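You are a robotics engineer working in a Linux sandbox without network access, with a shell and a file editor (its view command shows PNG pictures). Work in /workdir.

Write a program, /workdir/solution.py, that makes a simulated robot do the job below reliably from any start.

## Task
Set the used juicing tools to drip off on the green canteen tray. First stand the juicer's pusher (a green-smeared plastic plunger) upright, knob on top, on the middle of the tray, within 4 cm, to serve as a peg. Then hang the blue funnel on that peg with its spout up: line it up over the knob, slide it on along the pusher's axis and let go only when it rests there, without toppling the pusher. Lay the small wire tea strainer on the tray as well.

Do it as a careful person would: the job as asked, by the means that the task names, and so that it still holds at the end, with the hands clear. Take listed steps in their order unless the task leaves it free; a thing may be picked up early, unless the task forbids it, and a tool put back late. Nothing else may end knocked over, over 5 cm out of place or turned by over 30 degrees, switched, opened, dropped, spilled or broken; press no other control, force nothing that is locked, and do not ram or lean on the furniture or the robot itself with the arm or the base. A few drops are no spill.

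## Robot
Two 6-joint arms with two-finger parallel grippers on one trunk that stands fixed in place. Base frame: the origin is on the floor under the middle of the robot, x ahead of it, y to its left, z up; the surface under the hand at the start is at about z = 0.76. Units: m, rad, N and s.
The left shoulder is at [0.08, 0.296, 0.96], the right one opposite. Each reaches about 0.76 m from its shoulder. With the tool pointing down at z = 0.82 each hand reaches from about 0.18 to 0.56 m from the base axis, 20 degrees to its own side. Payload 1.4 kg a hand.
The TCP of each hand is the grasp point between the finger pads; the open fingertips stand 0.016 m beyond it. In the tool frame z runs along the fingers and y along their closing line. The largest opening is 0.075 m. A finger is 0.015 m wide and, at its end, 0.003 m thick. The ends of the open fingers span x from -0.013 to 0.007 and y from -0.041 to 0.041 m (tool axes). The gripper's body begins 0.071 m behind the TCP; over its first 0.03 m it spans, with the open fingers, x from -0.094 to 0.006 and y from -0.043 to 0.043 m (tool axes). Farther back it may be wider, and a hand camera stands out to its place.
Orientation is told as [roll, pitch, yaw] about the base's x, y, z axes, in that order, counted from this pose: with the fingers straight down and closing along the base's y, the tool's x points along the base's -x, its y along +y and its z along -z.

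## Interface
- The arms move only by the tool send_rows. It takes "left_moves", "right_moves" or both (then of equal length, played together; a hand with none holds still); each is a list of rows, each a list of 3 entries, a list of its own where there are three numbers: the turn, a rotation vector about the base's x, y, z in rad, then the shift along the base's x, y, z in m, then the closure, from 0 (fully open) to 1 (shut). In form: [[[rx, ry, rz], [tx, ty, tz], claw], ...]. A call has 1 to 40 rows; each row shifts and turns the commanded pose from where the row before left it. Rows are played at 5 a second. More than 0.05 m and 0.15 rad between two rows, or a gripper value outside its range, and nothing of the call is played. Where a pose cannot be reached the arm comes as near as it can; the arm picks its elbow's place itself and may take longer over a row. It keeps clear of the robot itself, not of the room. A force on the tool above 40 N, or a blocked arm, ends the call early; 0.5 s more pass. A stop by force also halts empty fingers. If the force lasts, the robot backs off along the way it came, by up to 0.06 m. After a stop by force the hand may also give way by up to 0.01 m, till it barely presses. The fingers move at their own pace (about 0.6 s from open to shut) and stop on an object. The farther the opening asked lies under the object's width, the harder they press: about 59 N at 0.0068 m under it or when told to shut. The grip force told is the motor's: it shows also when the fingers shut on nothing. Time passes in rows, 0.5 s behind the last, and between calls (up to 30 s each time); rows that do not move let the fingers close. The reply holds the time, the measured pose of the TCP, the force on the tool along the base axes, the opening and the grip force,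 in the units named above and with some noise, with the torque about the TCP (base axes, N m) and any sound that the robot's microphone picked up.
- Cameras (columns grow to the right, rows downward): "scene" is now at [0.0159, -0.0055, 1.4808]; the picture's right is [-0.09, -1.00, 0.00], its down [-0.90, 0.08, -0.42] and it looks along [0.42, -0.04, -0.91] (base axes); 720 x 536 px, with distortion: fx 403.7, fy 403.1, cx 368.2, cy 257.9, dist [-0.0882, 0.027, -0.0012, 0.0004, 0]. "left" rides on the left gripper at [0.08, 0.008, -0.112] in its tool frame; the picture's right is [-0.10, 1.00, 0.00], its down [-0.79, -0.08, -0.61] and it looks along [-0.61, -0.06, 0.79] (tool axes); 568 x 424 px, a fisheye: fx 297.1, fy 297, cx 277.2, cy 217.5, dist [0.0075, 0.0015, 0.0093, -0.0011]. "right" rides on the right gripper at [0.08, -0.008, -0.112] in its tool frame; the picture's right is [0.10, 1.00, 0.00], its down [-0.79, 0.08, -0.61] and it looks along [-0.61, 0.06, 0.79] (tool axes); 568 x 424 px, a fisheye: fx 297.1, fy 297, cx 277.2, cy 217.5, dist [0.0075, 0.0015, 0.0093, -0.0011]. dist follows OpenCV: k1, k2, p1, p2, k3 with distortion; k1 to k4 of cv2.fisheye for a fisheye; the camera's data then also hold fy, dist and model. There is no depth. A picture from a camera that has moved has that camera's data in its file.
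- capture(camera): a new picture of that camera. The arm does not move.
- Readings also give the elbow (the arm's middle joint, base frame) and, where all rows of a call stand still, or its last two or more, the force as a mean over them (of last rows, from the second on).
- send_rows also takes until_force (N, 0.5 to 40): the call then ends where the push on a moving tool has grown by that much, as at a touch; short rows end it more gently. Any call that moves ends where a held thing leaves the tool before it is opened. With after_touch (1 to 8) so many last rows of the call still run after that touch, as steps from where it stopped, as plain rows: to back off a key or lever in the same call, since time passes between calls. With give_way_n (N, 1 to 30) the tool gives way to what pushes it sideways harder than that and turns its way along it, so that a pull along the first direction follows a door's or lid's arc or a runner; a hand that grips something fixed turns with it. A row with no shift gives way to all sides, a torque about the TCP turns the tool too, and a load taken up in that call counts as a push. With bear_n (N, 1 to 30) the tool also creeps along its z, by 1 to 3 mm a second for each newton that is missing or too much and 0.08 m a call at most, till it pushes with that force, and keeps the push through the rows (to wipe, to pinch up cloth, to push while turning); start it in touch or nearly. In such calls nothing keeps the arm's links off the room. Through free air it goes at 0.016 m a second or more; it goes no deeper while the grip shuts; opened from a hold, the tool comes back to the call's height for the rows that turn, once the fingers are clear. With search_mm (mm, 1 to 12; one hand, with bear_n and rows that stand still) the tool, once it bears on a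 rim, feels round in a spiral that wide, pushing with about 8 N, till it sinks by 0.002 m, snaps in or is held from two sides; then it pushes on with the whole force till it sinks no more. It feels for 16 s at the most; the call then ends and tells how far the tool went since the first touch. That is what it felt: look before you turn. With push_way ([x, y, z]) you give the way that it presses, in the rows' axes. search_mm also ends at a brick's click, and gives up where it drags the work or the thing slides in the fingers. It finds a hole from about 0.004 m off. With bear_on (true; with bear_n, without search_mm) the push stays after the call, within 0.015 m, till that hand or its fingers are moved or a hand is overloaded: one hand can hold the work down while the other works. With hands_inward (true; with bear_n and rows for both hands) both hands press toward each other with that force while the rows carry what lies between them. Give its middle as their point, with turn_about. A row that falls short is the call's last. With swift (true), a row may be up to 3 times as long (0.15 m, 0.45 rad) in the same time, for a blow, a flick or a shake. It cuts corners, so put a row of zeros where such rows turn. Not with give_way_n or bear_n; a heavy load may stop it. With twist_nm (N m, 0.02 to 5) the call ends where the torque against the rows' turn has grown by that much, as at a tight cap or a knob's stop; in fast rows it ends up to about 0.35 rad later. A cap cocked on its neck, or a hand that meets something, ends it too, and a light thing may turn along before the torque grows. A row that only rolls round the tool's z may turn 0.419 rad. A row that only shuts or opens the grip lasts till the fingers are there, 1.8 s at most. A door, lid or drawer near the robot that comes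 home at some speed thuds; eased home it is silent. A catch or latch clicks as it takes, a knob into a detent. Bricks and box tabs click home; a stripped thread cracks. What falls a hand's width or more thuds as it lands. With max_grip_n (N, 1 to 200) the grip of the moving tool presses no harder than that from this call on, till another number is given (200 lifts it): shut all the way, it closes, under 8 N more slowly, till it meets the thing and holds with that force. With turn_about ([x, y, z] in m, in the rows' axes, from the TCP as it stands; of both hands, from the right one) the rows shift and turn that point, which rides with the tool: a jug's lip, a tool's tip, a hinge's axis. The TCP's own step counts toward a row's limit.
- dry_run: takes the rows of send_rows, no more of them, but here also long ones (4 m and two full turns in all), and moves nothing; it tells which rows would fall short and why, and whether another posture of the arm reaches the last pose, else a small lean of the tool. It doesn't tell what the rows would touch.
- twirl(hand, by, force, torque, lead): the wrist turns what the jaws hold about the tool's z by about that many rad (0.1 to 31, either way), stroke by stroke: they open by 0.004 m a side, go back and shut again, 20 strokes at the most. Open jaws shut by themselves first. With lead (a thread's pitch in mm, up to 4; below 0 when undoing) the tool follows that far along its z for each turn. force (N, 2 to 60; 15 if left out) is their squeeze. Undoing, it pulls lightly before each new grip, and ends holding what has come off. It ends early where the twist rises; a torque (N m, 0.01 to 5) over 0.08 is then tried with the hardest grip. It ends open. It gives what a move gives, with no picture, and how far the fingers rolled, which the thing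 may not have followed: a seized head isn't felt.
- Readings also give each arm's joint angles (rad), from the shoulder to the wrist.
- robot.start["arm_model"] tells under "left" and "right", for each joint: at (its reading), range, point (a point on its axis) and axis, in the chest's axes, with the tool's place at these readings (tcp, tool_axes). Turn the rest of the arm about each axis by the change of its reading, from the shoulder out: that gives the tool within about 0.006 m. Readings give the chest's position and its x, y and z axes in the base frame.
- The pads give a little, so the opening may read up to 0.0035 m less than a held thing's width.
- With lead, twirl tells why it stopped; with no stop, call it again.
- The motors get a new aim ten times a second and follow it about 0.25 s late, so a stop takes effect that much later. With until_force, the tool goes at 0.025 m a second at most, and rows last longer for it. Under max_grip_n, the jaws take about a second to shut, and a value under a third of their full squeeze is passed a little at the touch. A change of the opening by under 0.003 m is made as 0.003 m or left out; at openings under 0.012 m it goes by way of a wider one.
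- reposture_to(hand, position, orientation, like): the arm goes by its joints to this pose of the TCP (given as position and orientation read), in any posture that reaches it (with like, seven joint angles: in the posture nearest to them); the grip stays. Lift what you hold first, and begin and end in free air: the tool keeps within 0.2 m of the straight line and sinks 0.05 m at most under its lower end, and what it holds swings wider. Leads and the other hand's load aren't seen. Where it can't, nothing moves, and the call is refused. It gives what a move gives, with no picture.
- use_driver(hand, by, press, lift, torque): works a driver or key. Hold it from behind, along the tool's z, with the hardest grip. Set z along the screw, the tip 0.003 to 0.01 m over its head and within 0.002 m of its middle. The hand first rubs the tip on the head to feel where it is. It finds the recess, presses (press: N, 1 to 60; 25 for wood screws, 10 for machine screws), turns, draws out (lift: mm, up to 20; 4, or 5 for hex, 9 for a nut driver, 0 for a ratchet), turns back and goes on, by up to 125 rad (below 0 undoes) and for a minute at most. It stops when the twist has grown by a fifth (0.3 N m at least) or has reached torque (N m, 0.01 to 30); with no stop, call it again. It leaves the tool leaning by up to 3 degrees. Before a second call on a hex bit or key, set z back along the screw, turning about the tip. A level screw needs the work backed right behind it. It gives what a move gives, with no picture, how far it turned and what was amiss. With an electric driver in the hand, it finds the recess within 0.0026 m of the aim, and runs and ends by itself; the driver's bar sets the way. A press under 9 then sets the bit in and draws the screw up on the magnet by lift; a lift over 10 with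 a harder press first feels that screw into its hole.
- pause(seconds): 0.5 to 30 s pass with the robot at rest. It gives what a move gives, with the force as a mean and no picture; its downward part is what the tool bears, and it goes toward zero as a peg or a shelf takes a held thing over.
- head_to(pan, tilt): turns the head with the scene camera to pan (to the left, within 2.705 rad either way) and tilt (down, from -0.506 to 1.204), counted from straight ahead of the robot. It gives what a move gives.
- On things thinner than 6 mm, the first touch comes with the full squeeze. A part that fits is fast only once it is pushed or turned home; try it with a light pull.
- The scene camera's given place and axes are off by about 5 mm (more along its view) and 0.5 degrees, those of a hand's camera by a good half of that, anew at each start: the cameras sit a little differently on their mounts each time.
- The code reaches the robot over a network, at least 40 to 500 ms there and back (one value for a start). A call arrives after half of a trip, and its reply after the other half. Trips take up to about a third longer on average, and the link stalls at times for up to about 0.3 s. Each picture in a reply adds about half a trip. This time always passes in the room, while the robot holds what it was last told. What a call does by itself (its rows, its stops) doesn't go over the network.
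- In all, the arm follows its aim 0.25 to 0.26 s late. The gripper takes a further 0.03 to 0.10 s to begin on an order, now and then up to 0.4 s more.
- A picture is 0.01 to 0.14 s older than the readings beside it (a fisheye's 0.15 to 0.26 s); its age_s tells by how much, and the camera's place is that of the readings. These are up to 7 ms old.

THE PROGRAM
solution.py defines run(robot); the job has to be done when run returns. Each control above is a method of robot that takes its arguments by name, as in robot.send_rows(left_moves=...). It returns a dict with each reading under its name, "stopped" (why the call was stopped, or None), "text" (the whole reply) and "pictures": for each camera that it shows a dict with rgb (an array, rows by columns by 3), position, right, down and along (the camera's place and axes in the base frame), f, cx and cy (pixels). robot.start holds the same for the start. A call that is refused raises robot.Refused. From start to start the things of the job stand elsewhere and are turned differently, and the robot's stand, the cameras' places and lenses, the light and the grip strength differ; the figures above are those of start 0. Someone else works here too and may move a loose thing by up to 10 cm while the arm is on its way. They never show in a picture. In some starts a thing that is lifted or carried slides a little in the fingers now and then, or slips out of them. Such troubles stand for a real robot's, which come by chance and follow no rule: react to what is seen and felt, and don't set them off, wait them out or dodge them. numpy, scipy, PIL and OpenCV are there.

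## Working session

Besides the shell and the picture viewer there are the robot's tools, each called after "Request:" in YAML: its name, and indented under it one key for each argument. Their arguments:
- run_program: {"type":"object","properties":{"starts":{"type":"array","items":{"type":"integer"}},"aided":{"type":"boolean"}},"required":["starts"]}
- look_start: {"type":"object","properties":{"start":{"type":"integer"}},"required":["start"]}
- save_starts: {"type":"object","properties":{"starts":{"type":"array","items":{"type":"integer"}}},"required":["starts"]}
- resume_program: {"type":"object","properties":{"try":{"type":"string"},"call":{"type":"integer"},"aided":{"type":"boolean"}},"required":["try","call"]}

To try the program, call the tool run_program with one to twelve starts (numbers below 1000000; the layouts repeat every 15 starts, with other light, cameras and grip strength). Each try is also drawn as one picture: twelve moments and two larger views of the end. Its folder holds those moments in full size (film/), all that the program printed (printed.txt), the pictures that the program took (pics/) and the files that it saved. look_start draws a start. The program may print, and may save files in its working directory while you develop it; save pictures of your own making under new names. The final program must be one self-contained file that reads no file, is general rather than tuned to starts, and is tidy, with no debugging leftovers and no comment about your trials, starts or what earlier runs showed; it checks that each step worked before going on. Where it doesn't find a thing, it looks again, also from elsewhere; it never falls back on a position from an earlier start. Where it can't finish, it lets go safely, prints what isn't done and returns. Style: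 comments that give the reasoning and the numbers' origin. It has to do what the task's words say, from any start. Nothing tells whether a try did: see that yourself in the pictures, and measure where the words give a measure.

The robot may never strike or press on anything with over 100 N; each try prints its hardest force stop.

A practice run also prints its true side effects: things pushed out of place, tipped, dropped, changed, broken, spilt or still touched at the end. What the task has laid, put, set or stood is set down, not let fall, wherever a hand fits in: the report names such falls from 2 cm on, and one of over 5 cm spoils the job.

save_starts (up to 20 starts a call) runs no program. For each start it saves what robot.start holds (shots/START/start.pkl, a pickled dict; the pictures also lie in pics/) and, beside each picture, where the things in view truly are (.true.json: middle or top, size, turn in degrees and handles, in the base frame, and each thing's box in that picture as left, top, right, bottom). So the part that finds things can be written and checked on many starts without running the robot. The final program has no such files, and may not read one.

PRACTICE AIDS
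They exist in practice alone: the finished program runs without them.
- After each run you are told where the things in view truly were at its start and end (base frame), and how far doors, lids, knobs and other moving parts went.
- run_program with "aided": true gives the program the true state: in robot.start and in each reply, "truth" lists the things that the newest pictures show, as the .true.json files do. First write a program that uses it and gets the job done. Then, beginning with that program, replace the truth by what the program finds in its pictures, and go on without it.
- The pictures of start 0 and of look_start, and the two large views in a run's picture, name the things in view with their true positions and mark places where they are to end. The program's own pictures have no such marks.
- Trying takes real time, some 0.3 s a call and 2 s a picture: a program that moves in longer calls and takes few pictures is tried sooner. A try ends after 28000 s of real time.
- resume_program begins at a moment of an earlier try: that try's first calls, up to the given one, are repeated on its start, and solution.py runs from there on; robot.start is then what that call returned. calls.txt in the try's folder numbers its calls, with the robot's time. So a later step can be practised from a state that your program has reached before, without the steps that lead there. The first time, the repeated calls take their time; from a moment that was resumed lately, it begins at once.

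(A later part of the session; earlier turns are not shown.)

Request:
run_program:
  starts: [28,37,39,40,41,42,43,44,45,46,47,48]
  aided: true

```text
start 28: the program ran to its end; ended at 316 s after 199 calls; force stops 0; side effects: none; picture: runs/009_start28/film.png
truly, at the start (base frame, m): juicer pusher middle [0.619, 0.134, 0.833], turned -117.0 degrees; serving tray top [0.44, -0.14, 0.764], turned -90.0 degrees; funnel middle [0.459, 0.184, 0.822], turned -112.0 degrees; tea strainer middle [0.3, 0.21, 0.784], turned -90.0 degrees; pulp lump middle [0.405, 0.371, 0.792], turned 99.0 degrees; pulp box middle [0.406, 0.367, 0.805], turned -90.0 degrees; right juicer latch middle [0.489, 0.283, 0.89], turned to 0.0 degrees (shut 0.0, open 28.0); pulp lump middle [0.408, 0.379, 0.78], turned -89.0 degrees; canteen tray middle [0.44, -0.14, 0.771], turned -90.0 degrees; sealer drawer middle [0.366, -0.512, 0.822], slid to 0.0 (shut 0.0, open 0.125); cup sealer middle [0.402, -0.507, 0.97], turned -90.0 degrees; juicer lid middle [0.512, 0.367, 0.947], turned -90.0 degrees; juicer middle [0.534, 0.367, 0.835], turned -90.0 degrees; juicer strainer middle [0.54, 0.361, 0.889], turned -90.0 degrees; tool drawer middle [0.438, 0.2, 0.647], slid to 0.0 (shut 0.0, open 0.34); film roll middle [0.406, -0.512, 1.152], turned to -0.0 degrees (shut 0.0, open 360.0)
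truly, at the end (base frame, m): juicer pusher middle [0.442, -0.144, 0.837], turned -158.0 degrees; serving tray top [0.44, -0.14, 0.764], turned -90.0 degrees; funnel middle [0.432, -0.139, 0.913], turned 158.0 degrees; tea strainer middle [0.428, 0.005, 0.788], turned -14.0 degrees; juicer lid middle [0.512, 0.367, 0.947], turned -90.0 degrees; right juicer latch middle [0.489, 0.283, 0.89], turned to 0.0 degrees (shut 0.0, open 28.0); pulp lump middle [0.408, 0.351, 0.795], turned 160.0 degrees; pulp lump middle [0.405, 0.371, 0.792], turned 99.0 degrees; pulp box middle [0.406, 0.367, 0.805], turned -90.0 degrees; left juicer latch middle [0.489, 0.451, 0.89], turned to 0.0 degrees (shut 0.0, open 28.0); pulp lump middle [0.409, 0.35, 0.779], turned -39.0 degrees; film roll middle [0.406, -0.512, 1.152], turned to -0.0 degrees (shut 0.0, open 360.0); pulp lump middle [0.408, 0.379, 0.78], turned -89.0 degrees; sealer plate middle [0.391, -0.512, 0.944], slid to -0.0 (shut 0.0, open 0.026); cup sealer middle [0.402, -0.507, 0.97], turned -90.0 degrees; juicer strainer middle [0.54, 0.361, 0.889], turned -90.0 degrees
truly, parts that move: right juicer latch turns from 0 (shut) to 28 (open) degrees: 0 at the start, 0 to 0 on the way, 0 at the end; sealer drawer slides from 0 (shut) to 125 (open) mm: 0 at the start, 0 to 0 on the way, 0 at the end; tool drawer slides from 0 (shut) to 340 (open) mm: 0 at the start, 0 to 0 on the way, 0 at the end; film roll turns from 0 (shut) to 360 (open) degrees: -0 at the start, -0 to -0 on the way, -0 at the end; left juicer latch turns from 0 (shut) to 28 (open) degrees: 0 at the start, 0 to 0 on the way, 0 at the end; sealer power switch turns from -10 (shut) to 10 (open) degrees: -10 at the start, -10 to -10 on the way, -10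 at the end; sealer plate slides from 0 (shut) to 26 (open) mm: -0 at the start, -0 to -0 on the way, -0 at the end; golden syrup bottle flip lid turns from 0 (shut) to 150 (open) degrees: -0 at the start, -0 to -0 on the way, -0 at the end
[37] Could not stand the pusher on the middle of the tray yet: the left arm was stopped: stopped in row 4 (left hand): the held thing left the tool; the commanded pose is now the measured one
[199] Done: all three tools are on the tray.

start 37: the program ran to its end; ended at 463 s after 247 calls; force stops 0; side effects: none; picture: runs/009_start37/film.png
truly, at the start (base frame, m): juicer pusher middle [0.517, 0.143, 0.833], turned -174.0 degrees; serving tray top [0.39, -0.19, 0.764], turned -90.0 degrees; funnel middle [0.362, 0.147, 0.822], turned 86.0 degrees; tea strainer middle [0.25, 0.16, 0.784], turned -90.0 degrees; canteen tray middle [0.39, -0.19, 0.771], turned -90.0 degrees; yellow power lead middle [0.395, 0.58, 1.003]; left juicer latch middle [0.439, 0.401, 0.89], turned to 0.0 degrees (shut 0.0, open 28.0); juicer lid middle [0.462, 0.317, 0.947], turned -90.0 degrees; cup sealer middle [0.352, -0.557, 0.97], turned -90.0 degrees; sealer drawer middle [0.316, -0.562, 0.822], slid to 0.0 (shut 0.0, open 0.125); pulp lump middle [0.355, 0.321, 0.792], turned 99.0 degrees; pulp box middle [0.356, 0.317, 0.805], turned -90.0 degrees; pulp lump middle [0.358, 0.329, 0.78], turned -89.0 degrees; pulp lump middle [0.358, 0.301, 0.795], turned 160.0 degrees; pulp lump middle [0.359, 0.3, 0.779], turned -39.0 degrees; juicer strainer middle [0.49, 0.311, 0.889], turned -90.0 degrees
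truly, at the end (base frame, m): juicer pusher middle [0.388, -0.192, 0.837], turned 106.0 degrees; serving tray top [0.39, -0.19, 0.764], turned -90.0 degrees; funnel middle [0.386, -0.182, 0.914], turned 94.0 degrees; tea strainer middle [0.359, -0.038, 0.788], turned -165.0 degrees; juicer lid middle [0.462, 0.317, 0.947], turned -90.0 degrees; left juicer latch middle [0.439, 0.401, 0.89], turned to 0.0 degrees (shut 0.0, open 28.0); yellow power lead middle [0.395, 0.58, 1.003]; right juicer latch middle [0.439, 0.233, 0.89], turned to 0.0 degrees (shut 0.0, open 28.0); pulp box middle [0.356, 0.317, 0.805], turned -90.0 degrees; pulp lump middle [0.355, 0.321, 0.792], turned 99.0 degrees; pulp lump middle [0.358, 0.301, 0.795], turned 160.0 degrees; juicer strainer middle [0.49, 0.311, 0.889], turned -90.0 degrees; pulp lump middle [0.358, 0.329, 0.78], turned -89.0 degrees; juicer middle [0.484, 0.317, 0.835], turned -90.0 degrees; canteen tray middle [0.39, -0.19, 0.771], turned -90.0 degrees; plastic cup middle [0.491, 0.454, 0.823], turned 110.0 degrees
truly, parts that move: left juicer latch turns from 0 (shut) to 28 (open) degrees: 0 at the start, 0 to 0 on the way, 0 at the end; sealer drawer slides from 0 (shut) to 125 (open) mm: 0 at the start, 0 to 0 on the way, 0 at the end; right juicer latch turns from 0 (shut) to 28 (open) degrees: 0 at the start, 0 to 0 on the way, 0 at the end; film roll turns from 0 (shut) to 360 (open) degrees: -0 at the start, -0 to -0 on the way, -0 at the end; sealer plate slides from 0 (shut) to 26 (open) mm: -0 at the start, -0 to -0 on the way, -0 at the end; tool drawer slides from 0 (shut) to 340 (open) mm: 0 at the start, 0 to 0 on the way, 0 at the end
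[64] Could not hang the funnel on the pusher yet: the funnel is not where it was
[127] Could not hang the funnel on the pusher yet: the funnel does not sit in the fingers as it should
[247] Done: all three tools are on the tray.

start 39: the program ran to its end; ended at 277 s after 170 calls; force stops 0; side effects: none; picture: runs/009_start39/film.png
truly, at the start (base frame, m): juicer pusher middle [0.561, 0.099, 0.833], turned -76.0 degrees; serving tray top [0.39, -0.19, 0.764], turned -90.0 degrees; funnel middle [0.387, 0.123, 0.822], turned -107.0 degrees; tea strainer middle [0.26, 0.167, 0.784], turned 90.0 degrees; canteen tray middle [0.39, -0.19, 0.771], turned -90.0 degrees; yellow power lead middle [0.395, 0.58, 1.003]; left juicer latch middle [0.439, 0.401, 0.89], turned to 0.0 degrees (shut 0.0, open 28.0); cup sealer middle [0.352, -0.557, 0.97], turned -90.0 degrees; juicer lid middle [0.462, 0.317, 0.947], turned -90.0 degrees; sealer drawer middle [0.316, -0.562, 0.822], slid to 0.0 (shut 0.0, open 0.125); pulp lump middle [0.355, 0.321, 0.792], turned 99.0 degrees; pulp box middle [0.356, 0.317, 0.805], turned -90.0 degrees; pulp lump middle [0.358, 0.329, 0.78], turned -89.0 degrees; pulp lump middle [0.358, 0.301, 0.795], turned 160.0 degrees; juicer strainer middle [0.49, 0.311, 0.889], turned -90.0 degrees; plastic cup middle [0.491, 0.454, 0.823], turned 110.0 degrees
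truly, at the end (base frame, m): juicer pusher middle [0.394, -0.191, 0.837], turned -145.0 degrees; serving tray top [0.39, -0.19, 0.764], turned -90.0 degrees; funnel middle [0.39, -0.201, 0.913], turned -107.0 degrees; tea strainer middle [0.358, -0.045, 0.788], turned -165.0 degrees; juicer lid middle [0.462, 0.317, 0.947], turned -90.0 degrees; left juicer latch middle [0.439, 0.401, 0.89], turned to 0.0 degrees (shut 0.0, open 28.0); yellow power lead middle [0.395, 0.58, 1.003]; right juicer latch middle [0.439, 0.233, 0.89], turned to 0.0 degrees (shut 0.0, open 28.0); pulp box middle [0.356, 0.317, 0.805], turned -90.0 degrees; pulp lump middle [0.355, 0.321, 0.792], turned 99.0 degrees; pulp lump middle [0.358, 0.301, 0.795], turned 160.0 degrees; juicer strainer middle [0.49, 0.311, 0.889], turned -90.0 degrees; pulp lump middle [0.358, 0.329, 0.78], turned -89.0 degrees; juicer middle [0.484, 0.317, 0.835], turned -90.0 degrees; canteen tray middle [0.39, -0.19, 0.771], turned -90.0 degrees; film roll middle [0.356, -0.562, 1.152], turned to -0.0 degrees (shut 0.0, open 360.0)
truly, parts that move: left juicer latch turns from 0 (shut) to 28 (open) degrees: 0 at the start, 0 to 0 on the way, 0 at the end; sealer drawer slides from 0 (shut) to 125 (open) mm: 0 at the start, 0 to 0 on the way, 0 at the end; right juicer latch turns from 0 (shut) to 28 (open) degrees: 0 at the start, 0 to 0 on the way, 0 at the end; film roll turns from 0 (shut) to 360 (open) degrees: -0 at the start, -0 to -0 on the way, -0 at the end; sealer plate slides from 0 (shut) to 26 (open) mm: -0 at the start, -0 to -0 on the way, -0 at the end; tool drawer slides from 0 (shut) to 340 (open) mm: 0 at the start, 0 to 0 on the way, 0 at the end
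[170] Done: all three tools are on the tray.

start 40: the program ran to its end; ended at 327 s after 213 calls; force stops 5, the hardest at 46 N; side effects: none; picture: runs/009_start40/film.png
truly, at the start (base frame, m): juicer pusher middle [0.676, 0.242, 0.833], turned -171.0 degrees; serving tray top [0.414, -0.087, 0.764], turned 91.0 degrees; funnel middle [0.42, 0.22, 0.822], turned -90.0 degrees; tea strainer middle [0.289, 0.249, 0.784], turned -91.0 degrees; pulp lump middle [0.408, 0.401, 0.795], turned 160.0 degrees; canteen tray middle [0.414, -0.087, 0.771], turned 91.0 degrees; pulp lump middle [0.409, 0.4, 0.779], turned -39.0 degrees; pulp lump middle [0.405, 0.421, 0.792], turned 99.0 degrees; pulp box middle [0.406, 0.417, 0.805], turned -90.0 degrees; right juicer latch middle [0.489, 0.333, 0.89], turned to 0.0 degrees (shut 0.0, open 28.0); pulp lump middle [0.408, 0.429, 0.78], turned -89.0 degrees; pulp lump middle [0.437, 0.429, 0.797], turned -149.0 degrees; pulp lump middle [0.437, 0.433, 0.782], turned 10.0 degrees; juicer lid middle [0.512, 0.417, 0.947], turned -90.0 degrees; sealer drawer middle [0.366, -0.462, 0.822], slid to 0.0 (shut 0.0, open 0.125); cup sealer middle [0.402, -0.457, 0.97], turned -90.0 degrees
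truly, at the end (base frame, m): juicer pusher middle [0.42, -0.092, 0.837], turned 170.0 degrees; serving tray top [0.414, -0.087, 0.764], turned 91.0 degrees; funnel middle [0.409, -0.09, 0.913], turned 171.0 degrees; tea strainer middle [0.289, 0.249, 0.784], turned -91.0 degrees; pulp lump middle [0.408, 0.401, 0.795], turned 160.0 degrees; right juicer latch middle [0.489, 0.333, 0.89], turned to 0.0 degrees (shut 0.0, open 28.0); pulp lump middle [0.405, 0.421, 0.792], turned 99.0 degrees; pulp box middle [0.406, 0.417, 0.805], turned -90.0 degrees; juicer lid middle [0.512, 0.417, 0.947], turned -90.0 degrees; pulp lump middle [0.408, 0.429, 0.78], turned -89.0 degrees; film roll middle [0.406, -0.462, 1.152], turned to -0.0 degrees (shut 0.0, open 360.0); pulp lump middle [0.438, 0.399, 0.789], turned -108.0 degrees; sealer plate middle [0.391, -0.462, 0.944], slid to -0.0 (shut 0.0, open 0.026); cup sealer middle [0.402, -0.457, 0.97], turned -90.0 degrees; left juicer latch middle [0.489, 0.501, 0.89], turned to 0.0 degrees (shut 0.0, open 28.0); juicer strainer middle [0.54, 0.411, 0.889], turned -90.0 degrees
truly, parts that move: right juicer latch turns from 0 (shut) to 28 (open) degrees: 0 at the start, 0 to 0 on the way, 0 at the end; sealer drawer slides from 0 (shut) to 125 (open) mm: 0 at the start, 0 to 0 on the way, 0 at the end; left juicer latch turns from 0 (shut) to 28 (open) degrees: 0 at the start, 0 to 0 on the way, 0 at the end; film roll turns from 0 (shut) to 360 (open) degrees: -0 at the start, -0 to -0 on the way, -0 at the end; sealer power switch turns from -10 (shut) to 10 (open) degrees: -10 at the start, -10 to -10 on the way, -10 at the end; sealer plate slides from 0 (shut) to 26 (open) mm: -0 at the start, -0 to -0 on the way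, -0 at the end; tool drawer slides from 0 (shut) to 340 (open) mm: 0 at the start, 0 to 0 on the way, 0 at the end; golden syrup bottle flip lid turns from 0 (shut) to 150 (open) degrees: -0 at the start, -0 to -0 on the way, -0 at the end
[132] Could not lay the strainer on the tray yet: the left arm was stopped: stopped in row 3 (left hand): the force on the tool passed its limit at 44 N (the readings are from after the stop); the commanded pose is now the measured one
[148] Could not lay the strainer on the tray yet: the left arm was stopped: stopped in row 4 (left hand): the force on the tool passed its limit at 40 N (the readings are from after the stop); the commanded pose is now the measured one
[169] Could not lay the strainer on the tray yet: the left arm was stopped: stopped in row 3 (left hand): the force on the tool passed its limit at 45 N (the readings are from after the stop); the commanded pose is now the measured one
[187] Could not lay the strainer on the tray yet: the left arm was stopped: stopped in row 4 (left hand): the force on the tool passed its limit at 40 N (the readings are from after the stop); the commanded pose is now the measured one
[207] Could not lay the strainer on the tray yet: the left arm was stopped: stopped in row 3 (left hand): the force on the tool passed its limit at 46 N (the readings are from after the stop); the commanded pose is now the measured one
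[213] Not done: lay the strainer on the tray

start 41: the program ran to its end; ended at 266 s after 173 calls; force stops 0; side effects: none; picture: runs/009_start41/film.png
truly, at the start (base frame, m): juicer pusher middle [0.651, 0.155, 0.833], turned 98.0 degrees; serving tray top [0.44, -0.14, 0.764], turned -90.0 degrees; funnel middle [0.463, 0.191, 0.822], turned 12.0 degrees; tea strainer middle [0.3, 0.21, 0.784], turned -90.0 degrees; pulp lump middle [0.405, 0.371, 0.792], turned 99.0 degrees; pulp box middle [0.406, 0.367, 0.805], turned -90.0 degrees; right juicer latch middle [0.489, 0.283, 0.89], turned to 0.0 degrees (shut 0.0, open 28.0); pulp lump middle [0.408, 0.379, 0.78], turned -89.0 degrees; canteen tray middle [0.44, -0.14, 0.771], turned -90.0 degrees; sealer drawer middle [0.366, -0.512, 0.822], slid to 0.0 (shut 0.0, open 0.125); cup sealer middle [0.402, -0.507, 0.97], turned -90.0 degrees; juicer lid middle [0.512, 0.367, 0.947], turned -90.0 degrees; juicer middle [0.534, 0.367, 0.835], turned -90.0 degrees; juicer strainer middle [0.54, 0.361, 0.889], turned -90.0 degrees; tool drawer middle [0.438, 0.2, 0.647], slid to 0.0 (shut 0.0, open 0.34); film roll middle [0.406, -0.512, 1.152], turned to -0.0 degrees (shut 0.0, open 360.0)
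truly, at the end (base frame, m): juicer pusher middle [0.44, -0.145, 0.837], turned 58.0 degrees; serving tray top [0.44, -0.14, 0.764], turned -90.0 degrees; funnel middle [0.442, -0.154, 0.914], turned -77.0 degrees; tea strainer middle [0.43, 0.005, 0.788], turned -16.0 degrees; juicer lid middle [0.512, 0.367, 0.947], turned -90.0 degrees; right juicer latch middle [0.489, 0.283, 0.89], turned to 0.0 degrees (shut 0.0, open 28.0); pulp lump middle [0.408, 0.351, 0.795], turned 160.0 degrees; left juicer latch middle [0.489, 0.451, 0.89], turned to 0.0 degrees (shut 0.0, open 28.0); pulp lump middle [0.405, 0.371, 0.792], turned 99.0 degrees; pulp box middle [0.406, 0.367, 0.805], turned -90.0 degrees; pulp lump middle [0.408, 0.379, 0.78], turned -89.0 degrees; film roll middle [0.406, -0.512, 1.152], turned to -0.0 degrees (shut 0.0, open 360.0); sealer plate middle [0.391, -0.512, 0.944], slid to -0.0 (shut 0.0, open 0.026); cup sealer middle [0.402, -0.507, 0.97], turned -90.0 degrees; juicer strainer middle [0.54, 0.361, 0.889], turned -90.0 degrees; pulp lump middle [0.436, 0.352, 0.778], turned 62.0 degrees
truly, parts that move: right juicer latch turns from 0 (shut) to 28 (open) degrees: 0 at the start, 0 to 0 on the way, 0 at the end; sealer drawer slides from 0 (shut) to 125 (open) mm: 0 at the start, 0 to 0 on the way, 0 at the end; tool drawer slides from 0 (shut) to 340 (open) mm: 0 at the start, 0 to 0 on the way, 0 at the end; film roll turns from 0 (shut) to 360 (open) degrees: -0 at the start, -0 to -0 on the way, -0 at the end; left juicer latch turns from 0 (shut) to 28 (open) degrees: 0 at the start, 0 to 0 on the way, 0 at the end; sealer power switch turns from -10 (shut) to 10 (open) degrees: -10 at the start, -10 to -10 on the way, -10 at the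 end; sealer plate slides from 0 (shut) to 26 (open) mm: -0 at the start, -0 to -0 on the way, -0 at the end; golden syrup bottle flip lid turns from 0 (shut) to 150 (open) degrees: -0 at the start, -0 to -0 on the way, -0 at the end
[173] Done: all three tools are on the tray.

start 42: the program ran to its end; ended at 278 s after 191 calls; force stops 0; side effects: none; picture: runs/009_start42/film.png
truly, at the start (base frame, m): juicer pusher middle [0.612, 0.13, 0.833], turned -139.0 degrees; serving tray top [0.49, -0.19, 0.764], turned -90.0 degrees; funnel middle [0.47, 0.12, 0.822], turned -90.0 degrees; tea strainer middle [0.351, 0.199, 0.784], turned -87.0 degrees; pulp lump middle [0.455, 0.321, 0.792], turned 99.0 degrees; pulp lump middle [0.458, 0.301, 0.795], turned 160.0 degrees; pulp box middle [0.456, 0.317, 0.805], turned -90.0 degrees; pulp lump middle [0.459, 0.3, 0.779], turned -39.0 degrees; pulp lump middle [0.458, 0.329, 0.78], turned -89.0 degrees; canteen tray middle [0.49, -0.19, 0.771], turned -90.0 degrees; pulp lump middle [0.487, 0.329, 0.797], turned -149.0 degrees; pulp lump middle [0.488, 0.299, 0.789], turned -108.0 degrees; pulp lump middle [0.487, 0.333, 0.782], turned 10.0 degrees; right juicer latch middle [0.539, 0.233, 0.89], turned to 0.0 degrees (shut 0.0, open 28.0); left juicer latch middle [0.539, 0.401, 0.89], turned to 0.0 degrees (shut 0.0, open 28.0); juicer lid middle [0.562, 0.317, 0.947], turned -90.0 degrees
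truly, at the end (base frame, m): juicer pusher middle [0.49, -0.198, 0.837], turned 140.0 degrees; serving tray top [0.49, -0.19, 0.764], turned -90.0 degrees; funnel middle [0.487, -0.208, 0.914], turned -99.0 degrees; tea strainer middle [0.463, -0.06, 0.788], turned 0.0 degrees; juicer lid middle [0.562, 0.317, 0.947], turned -90.0 degrees; left juicer latch middle [0.539, 0.401, 0.89], turned to 0.0 degrees (shut 0.0, open 28.0); pulp lump middle [0.455, 0.321, 0.792], turned 99.0 degrees; pulp lump middle [0.458, 0.301, 0.795], turned 160.0 degrees; yellow power lead middle [0.495, 0.58, 1.003]; pulp box middle [0.456, 0.317, 0.805], turned -90.0 degrees; pulp lump middle [0.458, 0.329, 0.78], turned -89.0 degrees; right juicer latch middle [0.539, 0.233, 0.89], turned to 0.0 degrees (shut 0.0, open 28.0); pulp lump middle [0.487, 0.333, 0.782], turned 10.0 degrees; juicer strainer middle [0.59, 0.311, 0.889], turned -90.0 degrees; film roll middle [0.456, -0.562, 1.152], turned to -0.0 degrees (shut 0.0, open 360.0); sealer plate middle [0.441, -0.562, 0.944], slid to -0.0 (shut 0.0, open 0.026)
truly, parts that move: right juicer latch turns from 0 (shut) to 28 (open) degrees: 0 at the start, 0 to 0 on the way, 0 at the end; left juicer latch turns from 0 (shut) to 28 (open) degrees: 0 at the start, 0 to 0 on the way, 0 at the end; sealer drawer slides from 0 (shut) to 125 (open) mm: 0 at the start, 0 to 0 on the way, 0 at the end; sealer power switch turns from -10 (shut) to 10 (open) degrees: -10 at the start, -10 to -10 on the way, -10 at the end; film roll turns from 0 (shut) to 360 (open) degrees: -0 at the start, -0 to -0 on the way, -0 at the end; sealer plate slides from 0 (shut) to 26 (open) mm: -0 at the start, -0 to -0 on the way, -0 at the end; tool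 drawer slides from 0 (shut) to 340 (open) mm: 0 at the start, 0 to 0 on the way, 0 at the end
[191] Done: all three tools are on the tray.

start 43: the program ran to its end; ended at 266 s after 172 calls; force stops 0; side effects: none; picture: runs/009_start43/film.png
truly, at the start (base frame, m): juicer pusher middle [0.619, 0.134, 0.833], turned -117.0 degrees; serving tray top [0.44, -0.14, 0.764], turned -90.0 degrees; funnel middle [0.459, 0.184, 0.822], turned -112.0 degrees; tea strainer middle [0.3, 0.21, 0.784], turned -90.0 degrees; pulp lump middle [0.405, 0.371, 0.792], turned 99.0 degrees; pulp box middle [0.406, 0.367, 0.805], turned -90.0 degrees; right juicer latch middle [0.489, 0.283, 0.89], turned to 0.0 degrees (shut 0.0, open 28.0); pulp lump middle [0.408, 0.379, 0.78], turned -89.0 degrees; canteen tray middle [0.44, -0.14, 0.771], turned -90.0 degrees; sealer drawer middle [0.366, -0.512, 0.822], slid to 0.0 (shut 0.0, open 0.125); cup sealer middle [0.402, -0.507, 0.97], turned -90.0 degrees; juicer lid middle [0.512, 0.367, 0.947], turned -90.0 degrees; juicer middle [0.534, 0.367, 0.835], turned -90.0 degrees; juicer strainer middle [0.54, 0.361, 0.889], turned -90.0 degrees; tool drawer middle [0.438, 0.2, 0.647], slid to 0.0 (shut 0.0, open 0.34); film roll middle [0.406, -0.512, 1.152], turned to -0.0 degrees (shut 0.0, open 360.0)
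truly, at the end (base frame, m): juicer pusher middle [0.438, -0.142, 0.837], turned -157.0 degrees; serving tray top [0.44, -0.14, 0.764], turned -90.0 degrees; funnel middle [0.428, -0.138, 0.913], turned 158.0 degrees; tea strainer middle [0.417, 0.006, 0.788], turned -16.0 degrees; juicer lid middle [0.512, 0.367, 0.947], turned -90.0 degrees; right juicer latch middle [0.489, 0.283, 0.89], turned to 0.0 degrees (shut 0.0, open 28.0); pulp lump middle [0.408, 0.351, 0.795], turned 160.0 degrees; pulp lump middle [0.405, 0.371, 0.792], turned 99.0 degrees; pulp box middle [0.406, 0.367, 0.805], turned -90.0 degrees; left juicer latch middle [0.489, 0.451, 0.89], turned to 0.0 degrees (shut 0.0, open 28.0); film roll middle [0.406, -0.512, 1.152], turned to -0.0 degrees (shut 0.0, open 360.0); pulp lump middle [0.409, 0.35, 0.779], turned -39.0 degrees; pulp lump middle [0.408, 0.379, 0.78], turned -89.0 degrees; sealer plate middle [0.391, -0.512, 0.944], slid to -0.0 (shut 0.0, open 0.026); cup sealer middle [0.402, -0.507, 0.97], turned -90.0 degrees; juicer strainer middle [0.54, 0.361, 0.889], turned -90.0 degrees
truly, parts that move: right juicer latch turns from 0 (shut) to 28 (open) degrees: 0 at the start, 0 to 0 on the way, 0 at the end; sealer drawer slides from 0 (shut) to 125 (open) mm: 0 at the start, 0 to 0 on the way, 0 at the end; tool drawer slides from 0 (shut) to 340 (open) mm: 0 at the start, 0 to 0 on the way, 0 at the end; film roll turns from 0 (shut) to 360 (open) degrees: -0 at the start, -0 to -0 on the way, -0 at the end; left juicer latch turns from 0 (shut) to 28 (open) degrees: 0 at the start, 0 to 0 on the way, 0 at the end; sealer power switch turns from -10 (shut) to 10 (open) degrees: -10 at the start, -10 to -10 on the way, -10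 at the end; sealer plate slides from 0 (shut) to 26 (open) mm: -0 at the start, -0 to -0 on the way, -0 at the end; golden syrup bottle flip lid turns from 0 (shut) to 150 (open) degrees: -0 at the start, -0 to -0 on the way, -0 at the end
[172] Done: all three tools are on the tray.

start 44: the program ran to its end; ended at 327 s after 194 calls; force stops 0; side effects: none; picture: runs/009_start44/film.png
truly, at the start (base frame, m): juicer pusher middle [0.648, 0.19, 0.833], turned 89.0 degrees; serving tray top [0.39, -0.14, 0.764], turned -90.0 degrees; funnel middle [0.407, 0.171, 0.822], turned 19.0 degrees; tea strainer middle [0.229, 0.336, 0.784], turned 93.0 degrees; canteen tray middle [0.39, -0.14, 0.771], turned -90.0 degrees; pulp lump middle [0.355, 0.371, 0.792], turned 99.0 degrees; pulp box middle [0.356, 0.367, 0.805], turned -90.0 degrees; cup sealer middle [0.352, -0.507, 0.97], turned -90.0 degrees; left juicer latch middle [0.439, 0.451, 0.89], turned to 0.0 degrees (shut 0.0, open 28.0); pulp lump middle [0.358, 0.351, 0.795], turned 160.0 degrees; sealer drawer middle [0.316, -0.512, 0.822], slid to 0.0 (shut 0.0, open 0.125); yellow power lead middle [0.395, 0.63, 1.003]; plastic cup middle [0.491, 0.504, 0.823], turned 110.0 degrees; juicer lid middle [0.462, 0.367, 0.947], turned -90.0 degrees; juicer middle [0.484, 0.367, 0.835], turned -90.0 degrees; juicer strainer middle [0.49, 0.361, 0.889], turned -90.0 degrees
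truly, at the end (base frame, m): juicer pusher middle [0.392, -0.145, 0.837], turned 39.0 degrees; serving tray top [0.39, -0.14, 0.764], turned -90.0 degrees; funnel middle [0.399, -0.151, 0.914], turned -39.0 degrees; tea strainer middle [0.359, -0.014, 0.788], turned -150.0 degrees; juicer lid middle [0.462, 0.367, 0.947], turned -90.0 degrees; right juicer latch middle [0.439, 0.283, 0.89], turned to 0.0 degrees (shut 0.0, open 28.0); left juicer latch middle [0.439, 0.451, 0.89], turned to 0.0 degrees (shut 0.0, open 28.0); pulp lump middle [0.358, 0.351, 0.795], turned 160.0 degrees; pulp box middle [0.356, 0.367, 0.805], turned -90.0 degrees; pulp lump middle [0.355, 0.371, 0.792], turned 99.0 degrees; juicer strainer middle [0.49, 0.361, 0.889], turned -90.0 degrees; film roll middle [0.356, -0.512, 1.152], turned to -0.0 degrees (shut 0.0, open 360.0); pulp lump middle [0.358, 0.379, 0.78], turned -89.0 degrees; cup sealer middle [0.352, -0.507, 0.97], turned -90.0 degrees; sealer plate middle [0.341, -0.512, 0.944], slid to -0.0 (shut 0.0, open 0.026); yellow power lead middle [0.395, 0.63, 1.003]
truly, parts that move: left juicer latch turns from 0 (shut) to 28 (open) degrees: 0 at the start, 0 to 0 on the way, 0 at the end; sealer drawer slides from 0 (shut) to 125 (open) mm: 0 at the start, 0 to 0 on the way, 0 at the end; right juicer latch turns from 0 (shut) to 28 (open) degrees: 0 at the start, 0 to 0 on the way, 0 at the end; film roll turns from 0 (shut) to 360 (open) degrees: -0 at the start, -0 to -0 on the way, -0 at the end; sealer plate slides from 0 (shut) to 26 (open) mm: -0 at the start, -0 to -0 on the way, -0 at the end; sealer power switch turns from -10 (shut) to 10 (open) degrees: -10 at the start, -10 to -10 on the way, -10 at the end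; tool drawer slides from 0 (shut) to 340 (open) mm: 0 at the start, 0 to 0 on the way, 0 at the end; golden syrup bottle flip lid turns from 0 (shut) to 150 (open) degrees: -0 at the start, -0 to -0 on the way, -0 at the end
[124] Could not lay the strainer on the tray yet: the strainer is not where it was
[194] Done: all three tools are on the tray.

start 45: the program ran to its end; ended at 243 s after 168 calls; force stops 0; side effects: none; picture: runs/009_start45/film.png
truly, at the start (base frame, m): juicer pusher middle [0.542, 0.148, 0.833], turned -156.0 degrees; serving tray top [0.39, -0.14, 0.764], turned -90.0 degrees; funnel middle [0.37, 0.17, 0.822], turned -90.0 degrees; tea strainer middle [0.243, 0.203, 0.784], turned 95.0 degrees; canteen tray middle [0.39, -0.14, 0.771], turned -90.0 degrees; cup sealer middle [0.352, -0.507, 0.97], turned -90.0 degrees; yellow power lead middle [0.395, 0.63, 1.003]; sealer drawer middle [0.316, -0.512, 0.822], slid to 0.0 (shut 0.0, open 0.125); left juicer latch middle [0.439, 0.451, 0.89], turned to 0.0 degrees (shut 0.0, open 28.0); juicer lid middle [0.462, 0.367, 0.947], turned -90.0 degrees; pulp lump middle [0.355, 0.371, 0.792], turned 99.0 degrees; pulp box middle [0.356, 0.367, 0.805], turned -90.0 degrees; pulp lump middle [0.358, 0.351, 0.795], turned 160.0 degrees; pulp lump middle [0.358, 0.379, 0.78], turned -89.0 degrees; right juicer latch middle [0.439, 0.283, 0.89], turned to 0.0 degrees (shut 0.0, open 28.0); juicer strainer middle [0.49, 0.361, 0.889], turned -90.0 degrees
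truly, at the end (base frame, m): juicer pusher middle [0.392, -0.142, 0.837], turned 144.0 degrees; serving tray top [0.39, -0.14, 0.764], turned -90.0 degrees; funnel middle [0.382, -0.144, 0.914], turned -161.0 degrees; tea strainer middle [0.359, 0.008, 0.788], turned -165.0 degrees; juicer lid middle [0.462, 0.367, 0.947], turned -90.0 degrees; right juicer latch middle [0.439, 0.283, 0.89], turned to 0.0 degrees (shut 0.0, open 28.0); left juicer latch middle [0.439, 0.451, 0.89], turned to 0.0 degrees (shut 0.0, open 28.0); pulp lump middle [0.358, 0.351, 0.795], turned 160.0 degrees; film roll middle [0.356, -0.512, 1.152], turned to -0.0 degrees (shut 0.0, open 360.0); pulp box middle [0.356, 0.367, 0.805], turned -90.0 degrees; pulp lump middle [0.355, 0.371, 0.792], turned 99.0 degrees; cup sealer middle [0.352, -0.507, 0.97], turned -90.0 degrees; sealer plate middle [0.341, -0.512, 0.944], slid to -0.0 (shut 0.0, open 0.026); pulp lump middle [0.358, 0.379, 0.78], turned -89.0 degrees; juicer strainer middle [0.49, 0.361, 0.889], turned -90.0 degrees; yellow power lead middle [0.395, 0.63, 1.003]
truly, parts that move: sealer drawer slides from 0 (shut) to 125 (open) mm: 0 at the start, 0 to 0 on the way, 0 at the end; left juicer latch turns from 0 (shut) to 28 (open) degrees: 0 at the start, 0 to 0 on the way, 0 at the end; right juicer latch turns from 0 (shut) to 28 (open) degrees: 0 at the start, 0 to 0 on the way, 0 at the end; film roll turns from 0 (shut) to 360 (open) degrees: -0 at the start, -0 to -0 on the way, -0 at the end; sealer plate slides from 0 (shut) to 26 (open) mm: -0 at the start, -0 to -0 on the way, -0 at the end; sealer power switch turns from -10 (shut) to 10 (open) degrees: -10 at the start, -10 to -10 on the way, -10 at the end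; tool drawer slides from 0 (shut) to 340 (open) mm: 0 at the start, 0 to 0 on the way, 0 at the end; golden syrup bottle flip lid turns from 0 (shut) to 150 (open) degrees: -0 at the start, -0 to -0 on the way, -0 at the end
[168] Done: all three tools are on the tray.

start 46: the program ran to its end; ended at 469 s after 255 calls; force stops 0; side effects: juicer pusher tipped; juicer pusher was dropped, not set down; picture: runs/009_start46/film.png
truly, at the start (base frame, m): juicer pusher middle [0.694, 0.216, 0.833], turned 151.0 degrees; serving tray top [0.44, -0.09, 0.764], turned -90.0 degrees; funnel middle [0.413, 0.222, 0.822], turned -90.0 degrees; tea strainer middle [0.299, 0.314, 0.784], turned -84.0 degrees; pulp lump middle [0.408, 0.401, 0.795], turned 160.0 degrees; pulp lump middle [0.409, 0.4, 0.779], turned -39.0 degrees; pulp lump middle [0.405, 0.421, 0.792], turned 99.0 degrees; pulp box middle [0.406, 0.417, 0.805], turned -90.0 degrees; right juicer latch middle [0.489, 0.333, 0.89], turned to 0.0 degrees (shut 0.0, open 28.0); canteen tray middle [0.44, -0.09, 0.771], turned -90.0 degrees; pulp lump middle [0.408, 0.429, 0.78], turned -89.0 degrees; pulp lump middle [0.437, 0.429, 0.797], turned -149.0 degrees; pulp lump middle [0.437, 0.433, 0.782], turned 10.0 degrees; juicer lid middle [0.512, 0.417, 0.947], turned -90.0 degrees; sealer drawer middle [0.366, -0.462, 0.822], slid to 0.0 (shut 0.0, open 0.125); cup sealer middle [0.402, -0.457, 0.97], turned -90.0 degrees
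truly, at the end (base frame, m): juicer pusher middle [0.661, 0.144, 0.79], turned 154.0 degrees; serving tray top [0.448, -0.088, 0.764], turned -92.0 degrees; funnel middle [0.413, 0.222, 0.822], turned -90.0 degrees; tea strainer middle [0.33, 0.376, 0.784], turned -81.0 degrees; film roll middle [0.406, -0.462, 1.152], turned to -0.0 degrees (shut 0.0, open 360.0); sealer plate middle [0.391, -0.462, 0.944], slid to -0.0 (shut 0.0, open 0.026); cup sealer middle [0.402, -0.457, 0.97], turned -90.0 degrees; pulp lump middle [0.408, 0.401, 0.795], turned 160.0 degrees; right juicer latch middle [0.489, 0.333, 0.89], turned to 0.0 degrees (shut 0.0, open 28.0); pulp lump middle [0.405, 0.421, 0.792], turned 99.0 degrees; pulp box middle [0.406, 0.417, 0.805], turned -90.0 degrees; pulp lump middle [0.409, 0.4, 0.779], turned -39.0 degrees; juicer lid middle [0.512, 0.417, 0.947], turned -90.0 degrees; pulp lump middle [0.438, 0.399, 0.789], turned -108.0 degrees; left juicer latch middle [0.489, 0.501, 0.89], turned to 0.0 degrees (shut 0.0, open 28.0); sealer drawer middle [0.366, -0.462, 0.822], slid to 0.0 (shut 0.0, open 0.125)
truly, parts that move: right juicer latch turns from 0 (shut) to 28 (open) degrees: 0 at the start, 0 to 0 on the way, 0 at the end; sealer drawer slides from 0 (shut) to 125 (open) mm: 0 at the start, 0 to 0 on the way, 0 at the end; left juicer latch turns from 0 (shut) to 28 (open) degrees: 0 at the start, 0 to 0 on the way, 0 at the end; sealer power switch turns from -10 (shut) to 10 (open) degrees: -10 at the start, -10 to -10 on the way, -10 at the end; film roll turns from 0 (shut) to 360 (open) degrees: -0 at the start, -0 to -0 on the way, -0 at the end; sealer plate slides from 0 (shut) to 26 (open) mm: -0 at the start, -0 to -0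 on the way, -0 at the end; tool drawer slides from 0 (shut) to 340 (open) mm: 0 at the start, 0 to 0 on the way, 0 at the end
[26] Could not stand the pusher on the middle of the tray yet: the left arm was stopped: stopped in row 5 (left hand): the held thing left the tool; the commanded pose is now the measured one
[58] Could not stand the pusher on the middle of the tray yet: something holds the left hand back
[66] Could not stand the pusher on the middle of the tray yet: neither hand can move the pusher
[74] Could not stand the pusher on the middle of the tray yet: neither hand can move the pusher
[82] Could not stand the pusher on the middle of the tray yet: neither hand can move the pusher
[154] Could not lay the strainer on the tray yet: the left hand has no free way
[222] Could not lay the strainer on the tray yet: the left hand has no free way
[233] Could not lay the strainer on the tray yet: the strainer is not where it was
[241] Could not lay the strainer on the tray yet: neither hand can move the strainer
[249] Could not lay the strainer on the tray yet: neither hand can move the strainer
[255] Not done: stand the pusher on the middle of the tray; hang the funnel on the pusher; lay the strainer on the tray

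start 47: the program ran to its end; ended at 180 s after 111 calls; force stops 0; side effects: juicer pusher tipped; juicer pusher was dropped, not set down; picture: runs/009_start47/film.png
truly, at the start (base frame, m): juicer pusher middle [0.652, 0.178, 0.833], turned 76.0 degrees; serving tray top [0.49, -0.14, 0.764], turned -90.0 degrees; funnel middle [0.491, 0.176, 0.822], turned -33.0 degrees; tea strainer middle [0.338, 0.186, 0.784], turned 98.0 degrees; pulp lump middle [0.458, 0.351, 0.795], turned 160.0 degrees; pulp lump middle [0.455, 0.371, 0.792], turned 99.0 degrees; pulp lump middle [0.459, 0.35, 0.779], turned -39.0 degrees; pulp box middle [0.456, 0.367, 0.805], turned -90.0 degrees; pulp lump middle [0.458, 0.379, 0.78], turned -89.0 degrees; pulp lump middle [0.488, 0.349, 0.789], turned -108.0 degrees; pulp lump middle [0.487, 0.379, 0.797], turned -149.0 degrees; sealer drawer middle [0.416, -0.512, 0.822], slid to 0.0 (shut 0.0, open 0.125); canteen tray middle [0.49, -0.14, 0.771], turned -90.0 degrees; pulp lump middle [0.487, 0.383, 0.782], turned 10.0 degrees; cup sealer middle [0.452, -0.507, 0.97], turned -90.0 degrees; right juicer latch middle [0.539, 0.283, 0.89], turned to 0.0 degrees (shut 0.0, open 28.0)
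truly, at the end (base frame, m): juicer pusher middle [0.605, 0.186, 0.791], turned 27.0 degrees; serving tray top [0.49, -0.14, 0.764], turned -90.0 degrees; funnel middle [0.491, 0.176, 0.822], turned -33.0 degrees; tea strainer middle [0.402, -0.064, 0.788], turned 76.0 degrees; juicer lid middle [0.562, 0.367, 0.947], turned -90.0 degrees; right juicer latch middle [0.539, 0.283, 0.89], turned to 0.0 degrees (shut 0.0, open 28.0); pulp lump middle [0.458, 0.351, 0.795], turned 160.0 degrees; pulp lump middle [0.455, 0.371, 0.792], turned 99.0 degrees; pulp box middle [0.456, 0.367, 0.805], turned -90.0 degrees; pulp lump middle [0.458, 0.379, 0.78], turned -89.0 degrees; left juicer latch middle [0.539, 0.451, 0.89], turned to 0.0 degrees (shut 0.0, open 28.0); film roll middle [0.456, -0.512, 1.152], turned to -0.0 degrees (shut 0.0, open 360.0); sealer plate middle [0.441, -0.512, 0.944], slid to -0.0 (shut 0.0, open 0.026); cup sealer middle [0.452, -0.507, 0.97], turned -90.0 degrees; pulp lump middle [0.487, 0.383, 0.782], turned 10.0 degrees; juicer strainer middle [0.59, 0.361, 0.889], turned -90.0 degrees
truly, parts that move: sealer drawer slides from 0 (shut) to 125 (open) mm: 0 at the start, 0 to 0 on the way, 0 at the end; right juicer latch turns from 0 (shut) to 28 (open) degrees: 0 at the start, 0 to 0 on the way, 0 at the end; film roll turns from 0 (shut) to 360 (open) degrees: -0 at the start, -0 to -0 on the way, -0 at the end; left juicer latch turns from 0 (shut) to 28 (open) degrees: 0 at the start, 0 to 0 on the way, 0 at the end; sealer power switch turns from -10 (shut) to 10 (open) degrees: -10 at the start, -10 to -10 on the way, -10 at the end; sealer plate slides from 0 (shut) to 26 (open) mm: -0 at the start, -0 to -0 on the way, -0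 at the end; tool drawer slides from 0 (shut) to 340 (open) mm: 0 at the start, 0 to 0 on the way, 0 at the end
[27] Could not stand the pusher on the middle of the tray yet: the left arm was stopped: stopped in row 8 (left hand): the held thing left the tool; the commanded pose is now the measured one
[33] Could not stand the pusher on the middle of the tray yet: neither hand can move the pusher
[39] Could not stand the pusher on the middle of the tray yet: neither hand can move the pusher
[47] Could not stand the pusher on the middle of the tray yet: neither hand can move the pusher
[55] Could not stand the pusher on the middle of the tray yet: neither hand can move the pusher
[111] Not done: stand the pusher on the middle of the tray; hang the funnel on the pusher

start 48: the program ran to its end; ended at 227 s after 163 calls; force stops 0; side effects: none; picture: runs/009_start48/film.png
truly, at the start (base frame, m): juicer pusher middle [0.704, 0.177, 0.833], turned -106.0 degrees; serving tray top [0.49, -0.14, 0.764], turned -90.0 degrees; funnel middle [0.484, 0.17, 0.822], turned 175.0 degrees; tea strainer middle [0.33, 0.194, 0.784], turned -94.0 degrees; pulp lump middle [0.458, 0.351, 0.795], turned 160.0 degrees; pulp lump middle [0.455, 0.371, 0.792], turned 99.0 degrees; pulp lump middle [0.459, 0.35, 0.779], turned -39.0 degrees; pulp box middle [0.456, 0.367, 0.805], turned -90.0 degrees; pulp lump middle [0.488, 0.349, 0.789], turned -108.0 degrees; pulp lump middle [0.487, 0.379, 0.797], turned -149.0 degrees; canteen tray middle [0.49, -0.14, 0.771], turned -90.0 degrees; sealer drawer middle [0.416, -0.512, 0.822], slid to 0.0 (shut 0.0, open 0.125); sealer plate middle [0.441, -0.512, 0.944], slid to -0.0 (shut 0.0, open 0.026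); cup sealer middle [0.452, -0.507, 0.97], turned -90.0 degrees; right juicer latch middle [0.539, 0.283, 0.89], turned to 0.0 degrees (shut 0.0, open 28.0); juicer lid middle [0.562, 0.367, 0.947], turned -90.0 degrees
truly, at the end (base frame, m): juicer pusher middle [0.489, -0.143, 0.837], turned -156.0 degrees; serving tray top [0.49, -0.14, 0.764], turned -90.0 degrees; funnel middle [0.478, -0.143, 0.913], turned 178.0 degrees; tea strainer middle [0.465, -0.005, 0.788], turned 0.0 degrees; juicer lid middle [0.562, 0.367, 0.947], turned -90.0 degrees; pulp lump middle [0.458, 0.351, 0.795], turned 160.0 degrees; pulp lump middle [0.455, 0.371, 0.792], turned 99.0 degrees; right juicer latch middle [0.539, 0.283, 0.89], turned to 0.0 degrees (shut 0.0, open 28.0); pulp box middle [0.456, 0.367, 0.805], turned -90.0 degrees; left juicer latch middle [0.539, 0.451, 0.89], turned to 0.0 degrees (shut 0.0, open 28.0); pulp lump middle [0.458, 0.379, 0.78], turned -89.0 degrees; film roll middle [0.456, -0.512, 1.152], turned to -0.0 degrees (shut 0.0, open 360.0); sealer plate middle [0.441, -0.512, 0.944], slid to -0.0 (shut 0.0, open 0.026); cup sealer middle [0.452, -0.507, 0.97], turned -90.0 degrees; pulp lump middle [0.487, 0.383, 0.782], turned 10.0 degrees; yellow power lead middle [0.495, 0.63, 1.003]
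truly, parts that move: sealer drawer slides from 0 (shut) to 125 (open) mm: 0 at the start, 0 to 0 on the way, 0 at the end; sealer plate slides from 0 (shut) to 26 (open) mm: -0 at the start, -0 to -0 on the way, -0 at the end; right juicer latch turns from 0 (shut) to 28 (open) degrees: 0 at the start, 0 to 0 on the way, 0 at the end; left juicer latch turns from 0 (shut) to 28 (open) degrees: 0 at the start, 0 to 0 on the way, 0 at the end; sealer power switch turns from -10 (shut) to 10 (open) degrees: -10 at the start, -10 to -10 on the way, -10 at the end; film roll turns from 0 (shut) to 360 (open) degrees: -0 at the start, -0 to -0 on the way, -0 at the end; tool drawer slides from 0 (shut) to 340 (open) mm: 0 at the start, 0 to 0 on the way, 0 at the end
[163] Done: all three tools are on the tray.
```

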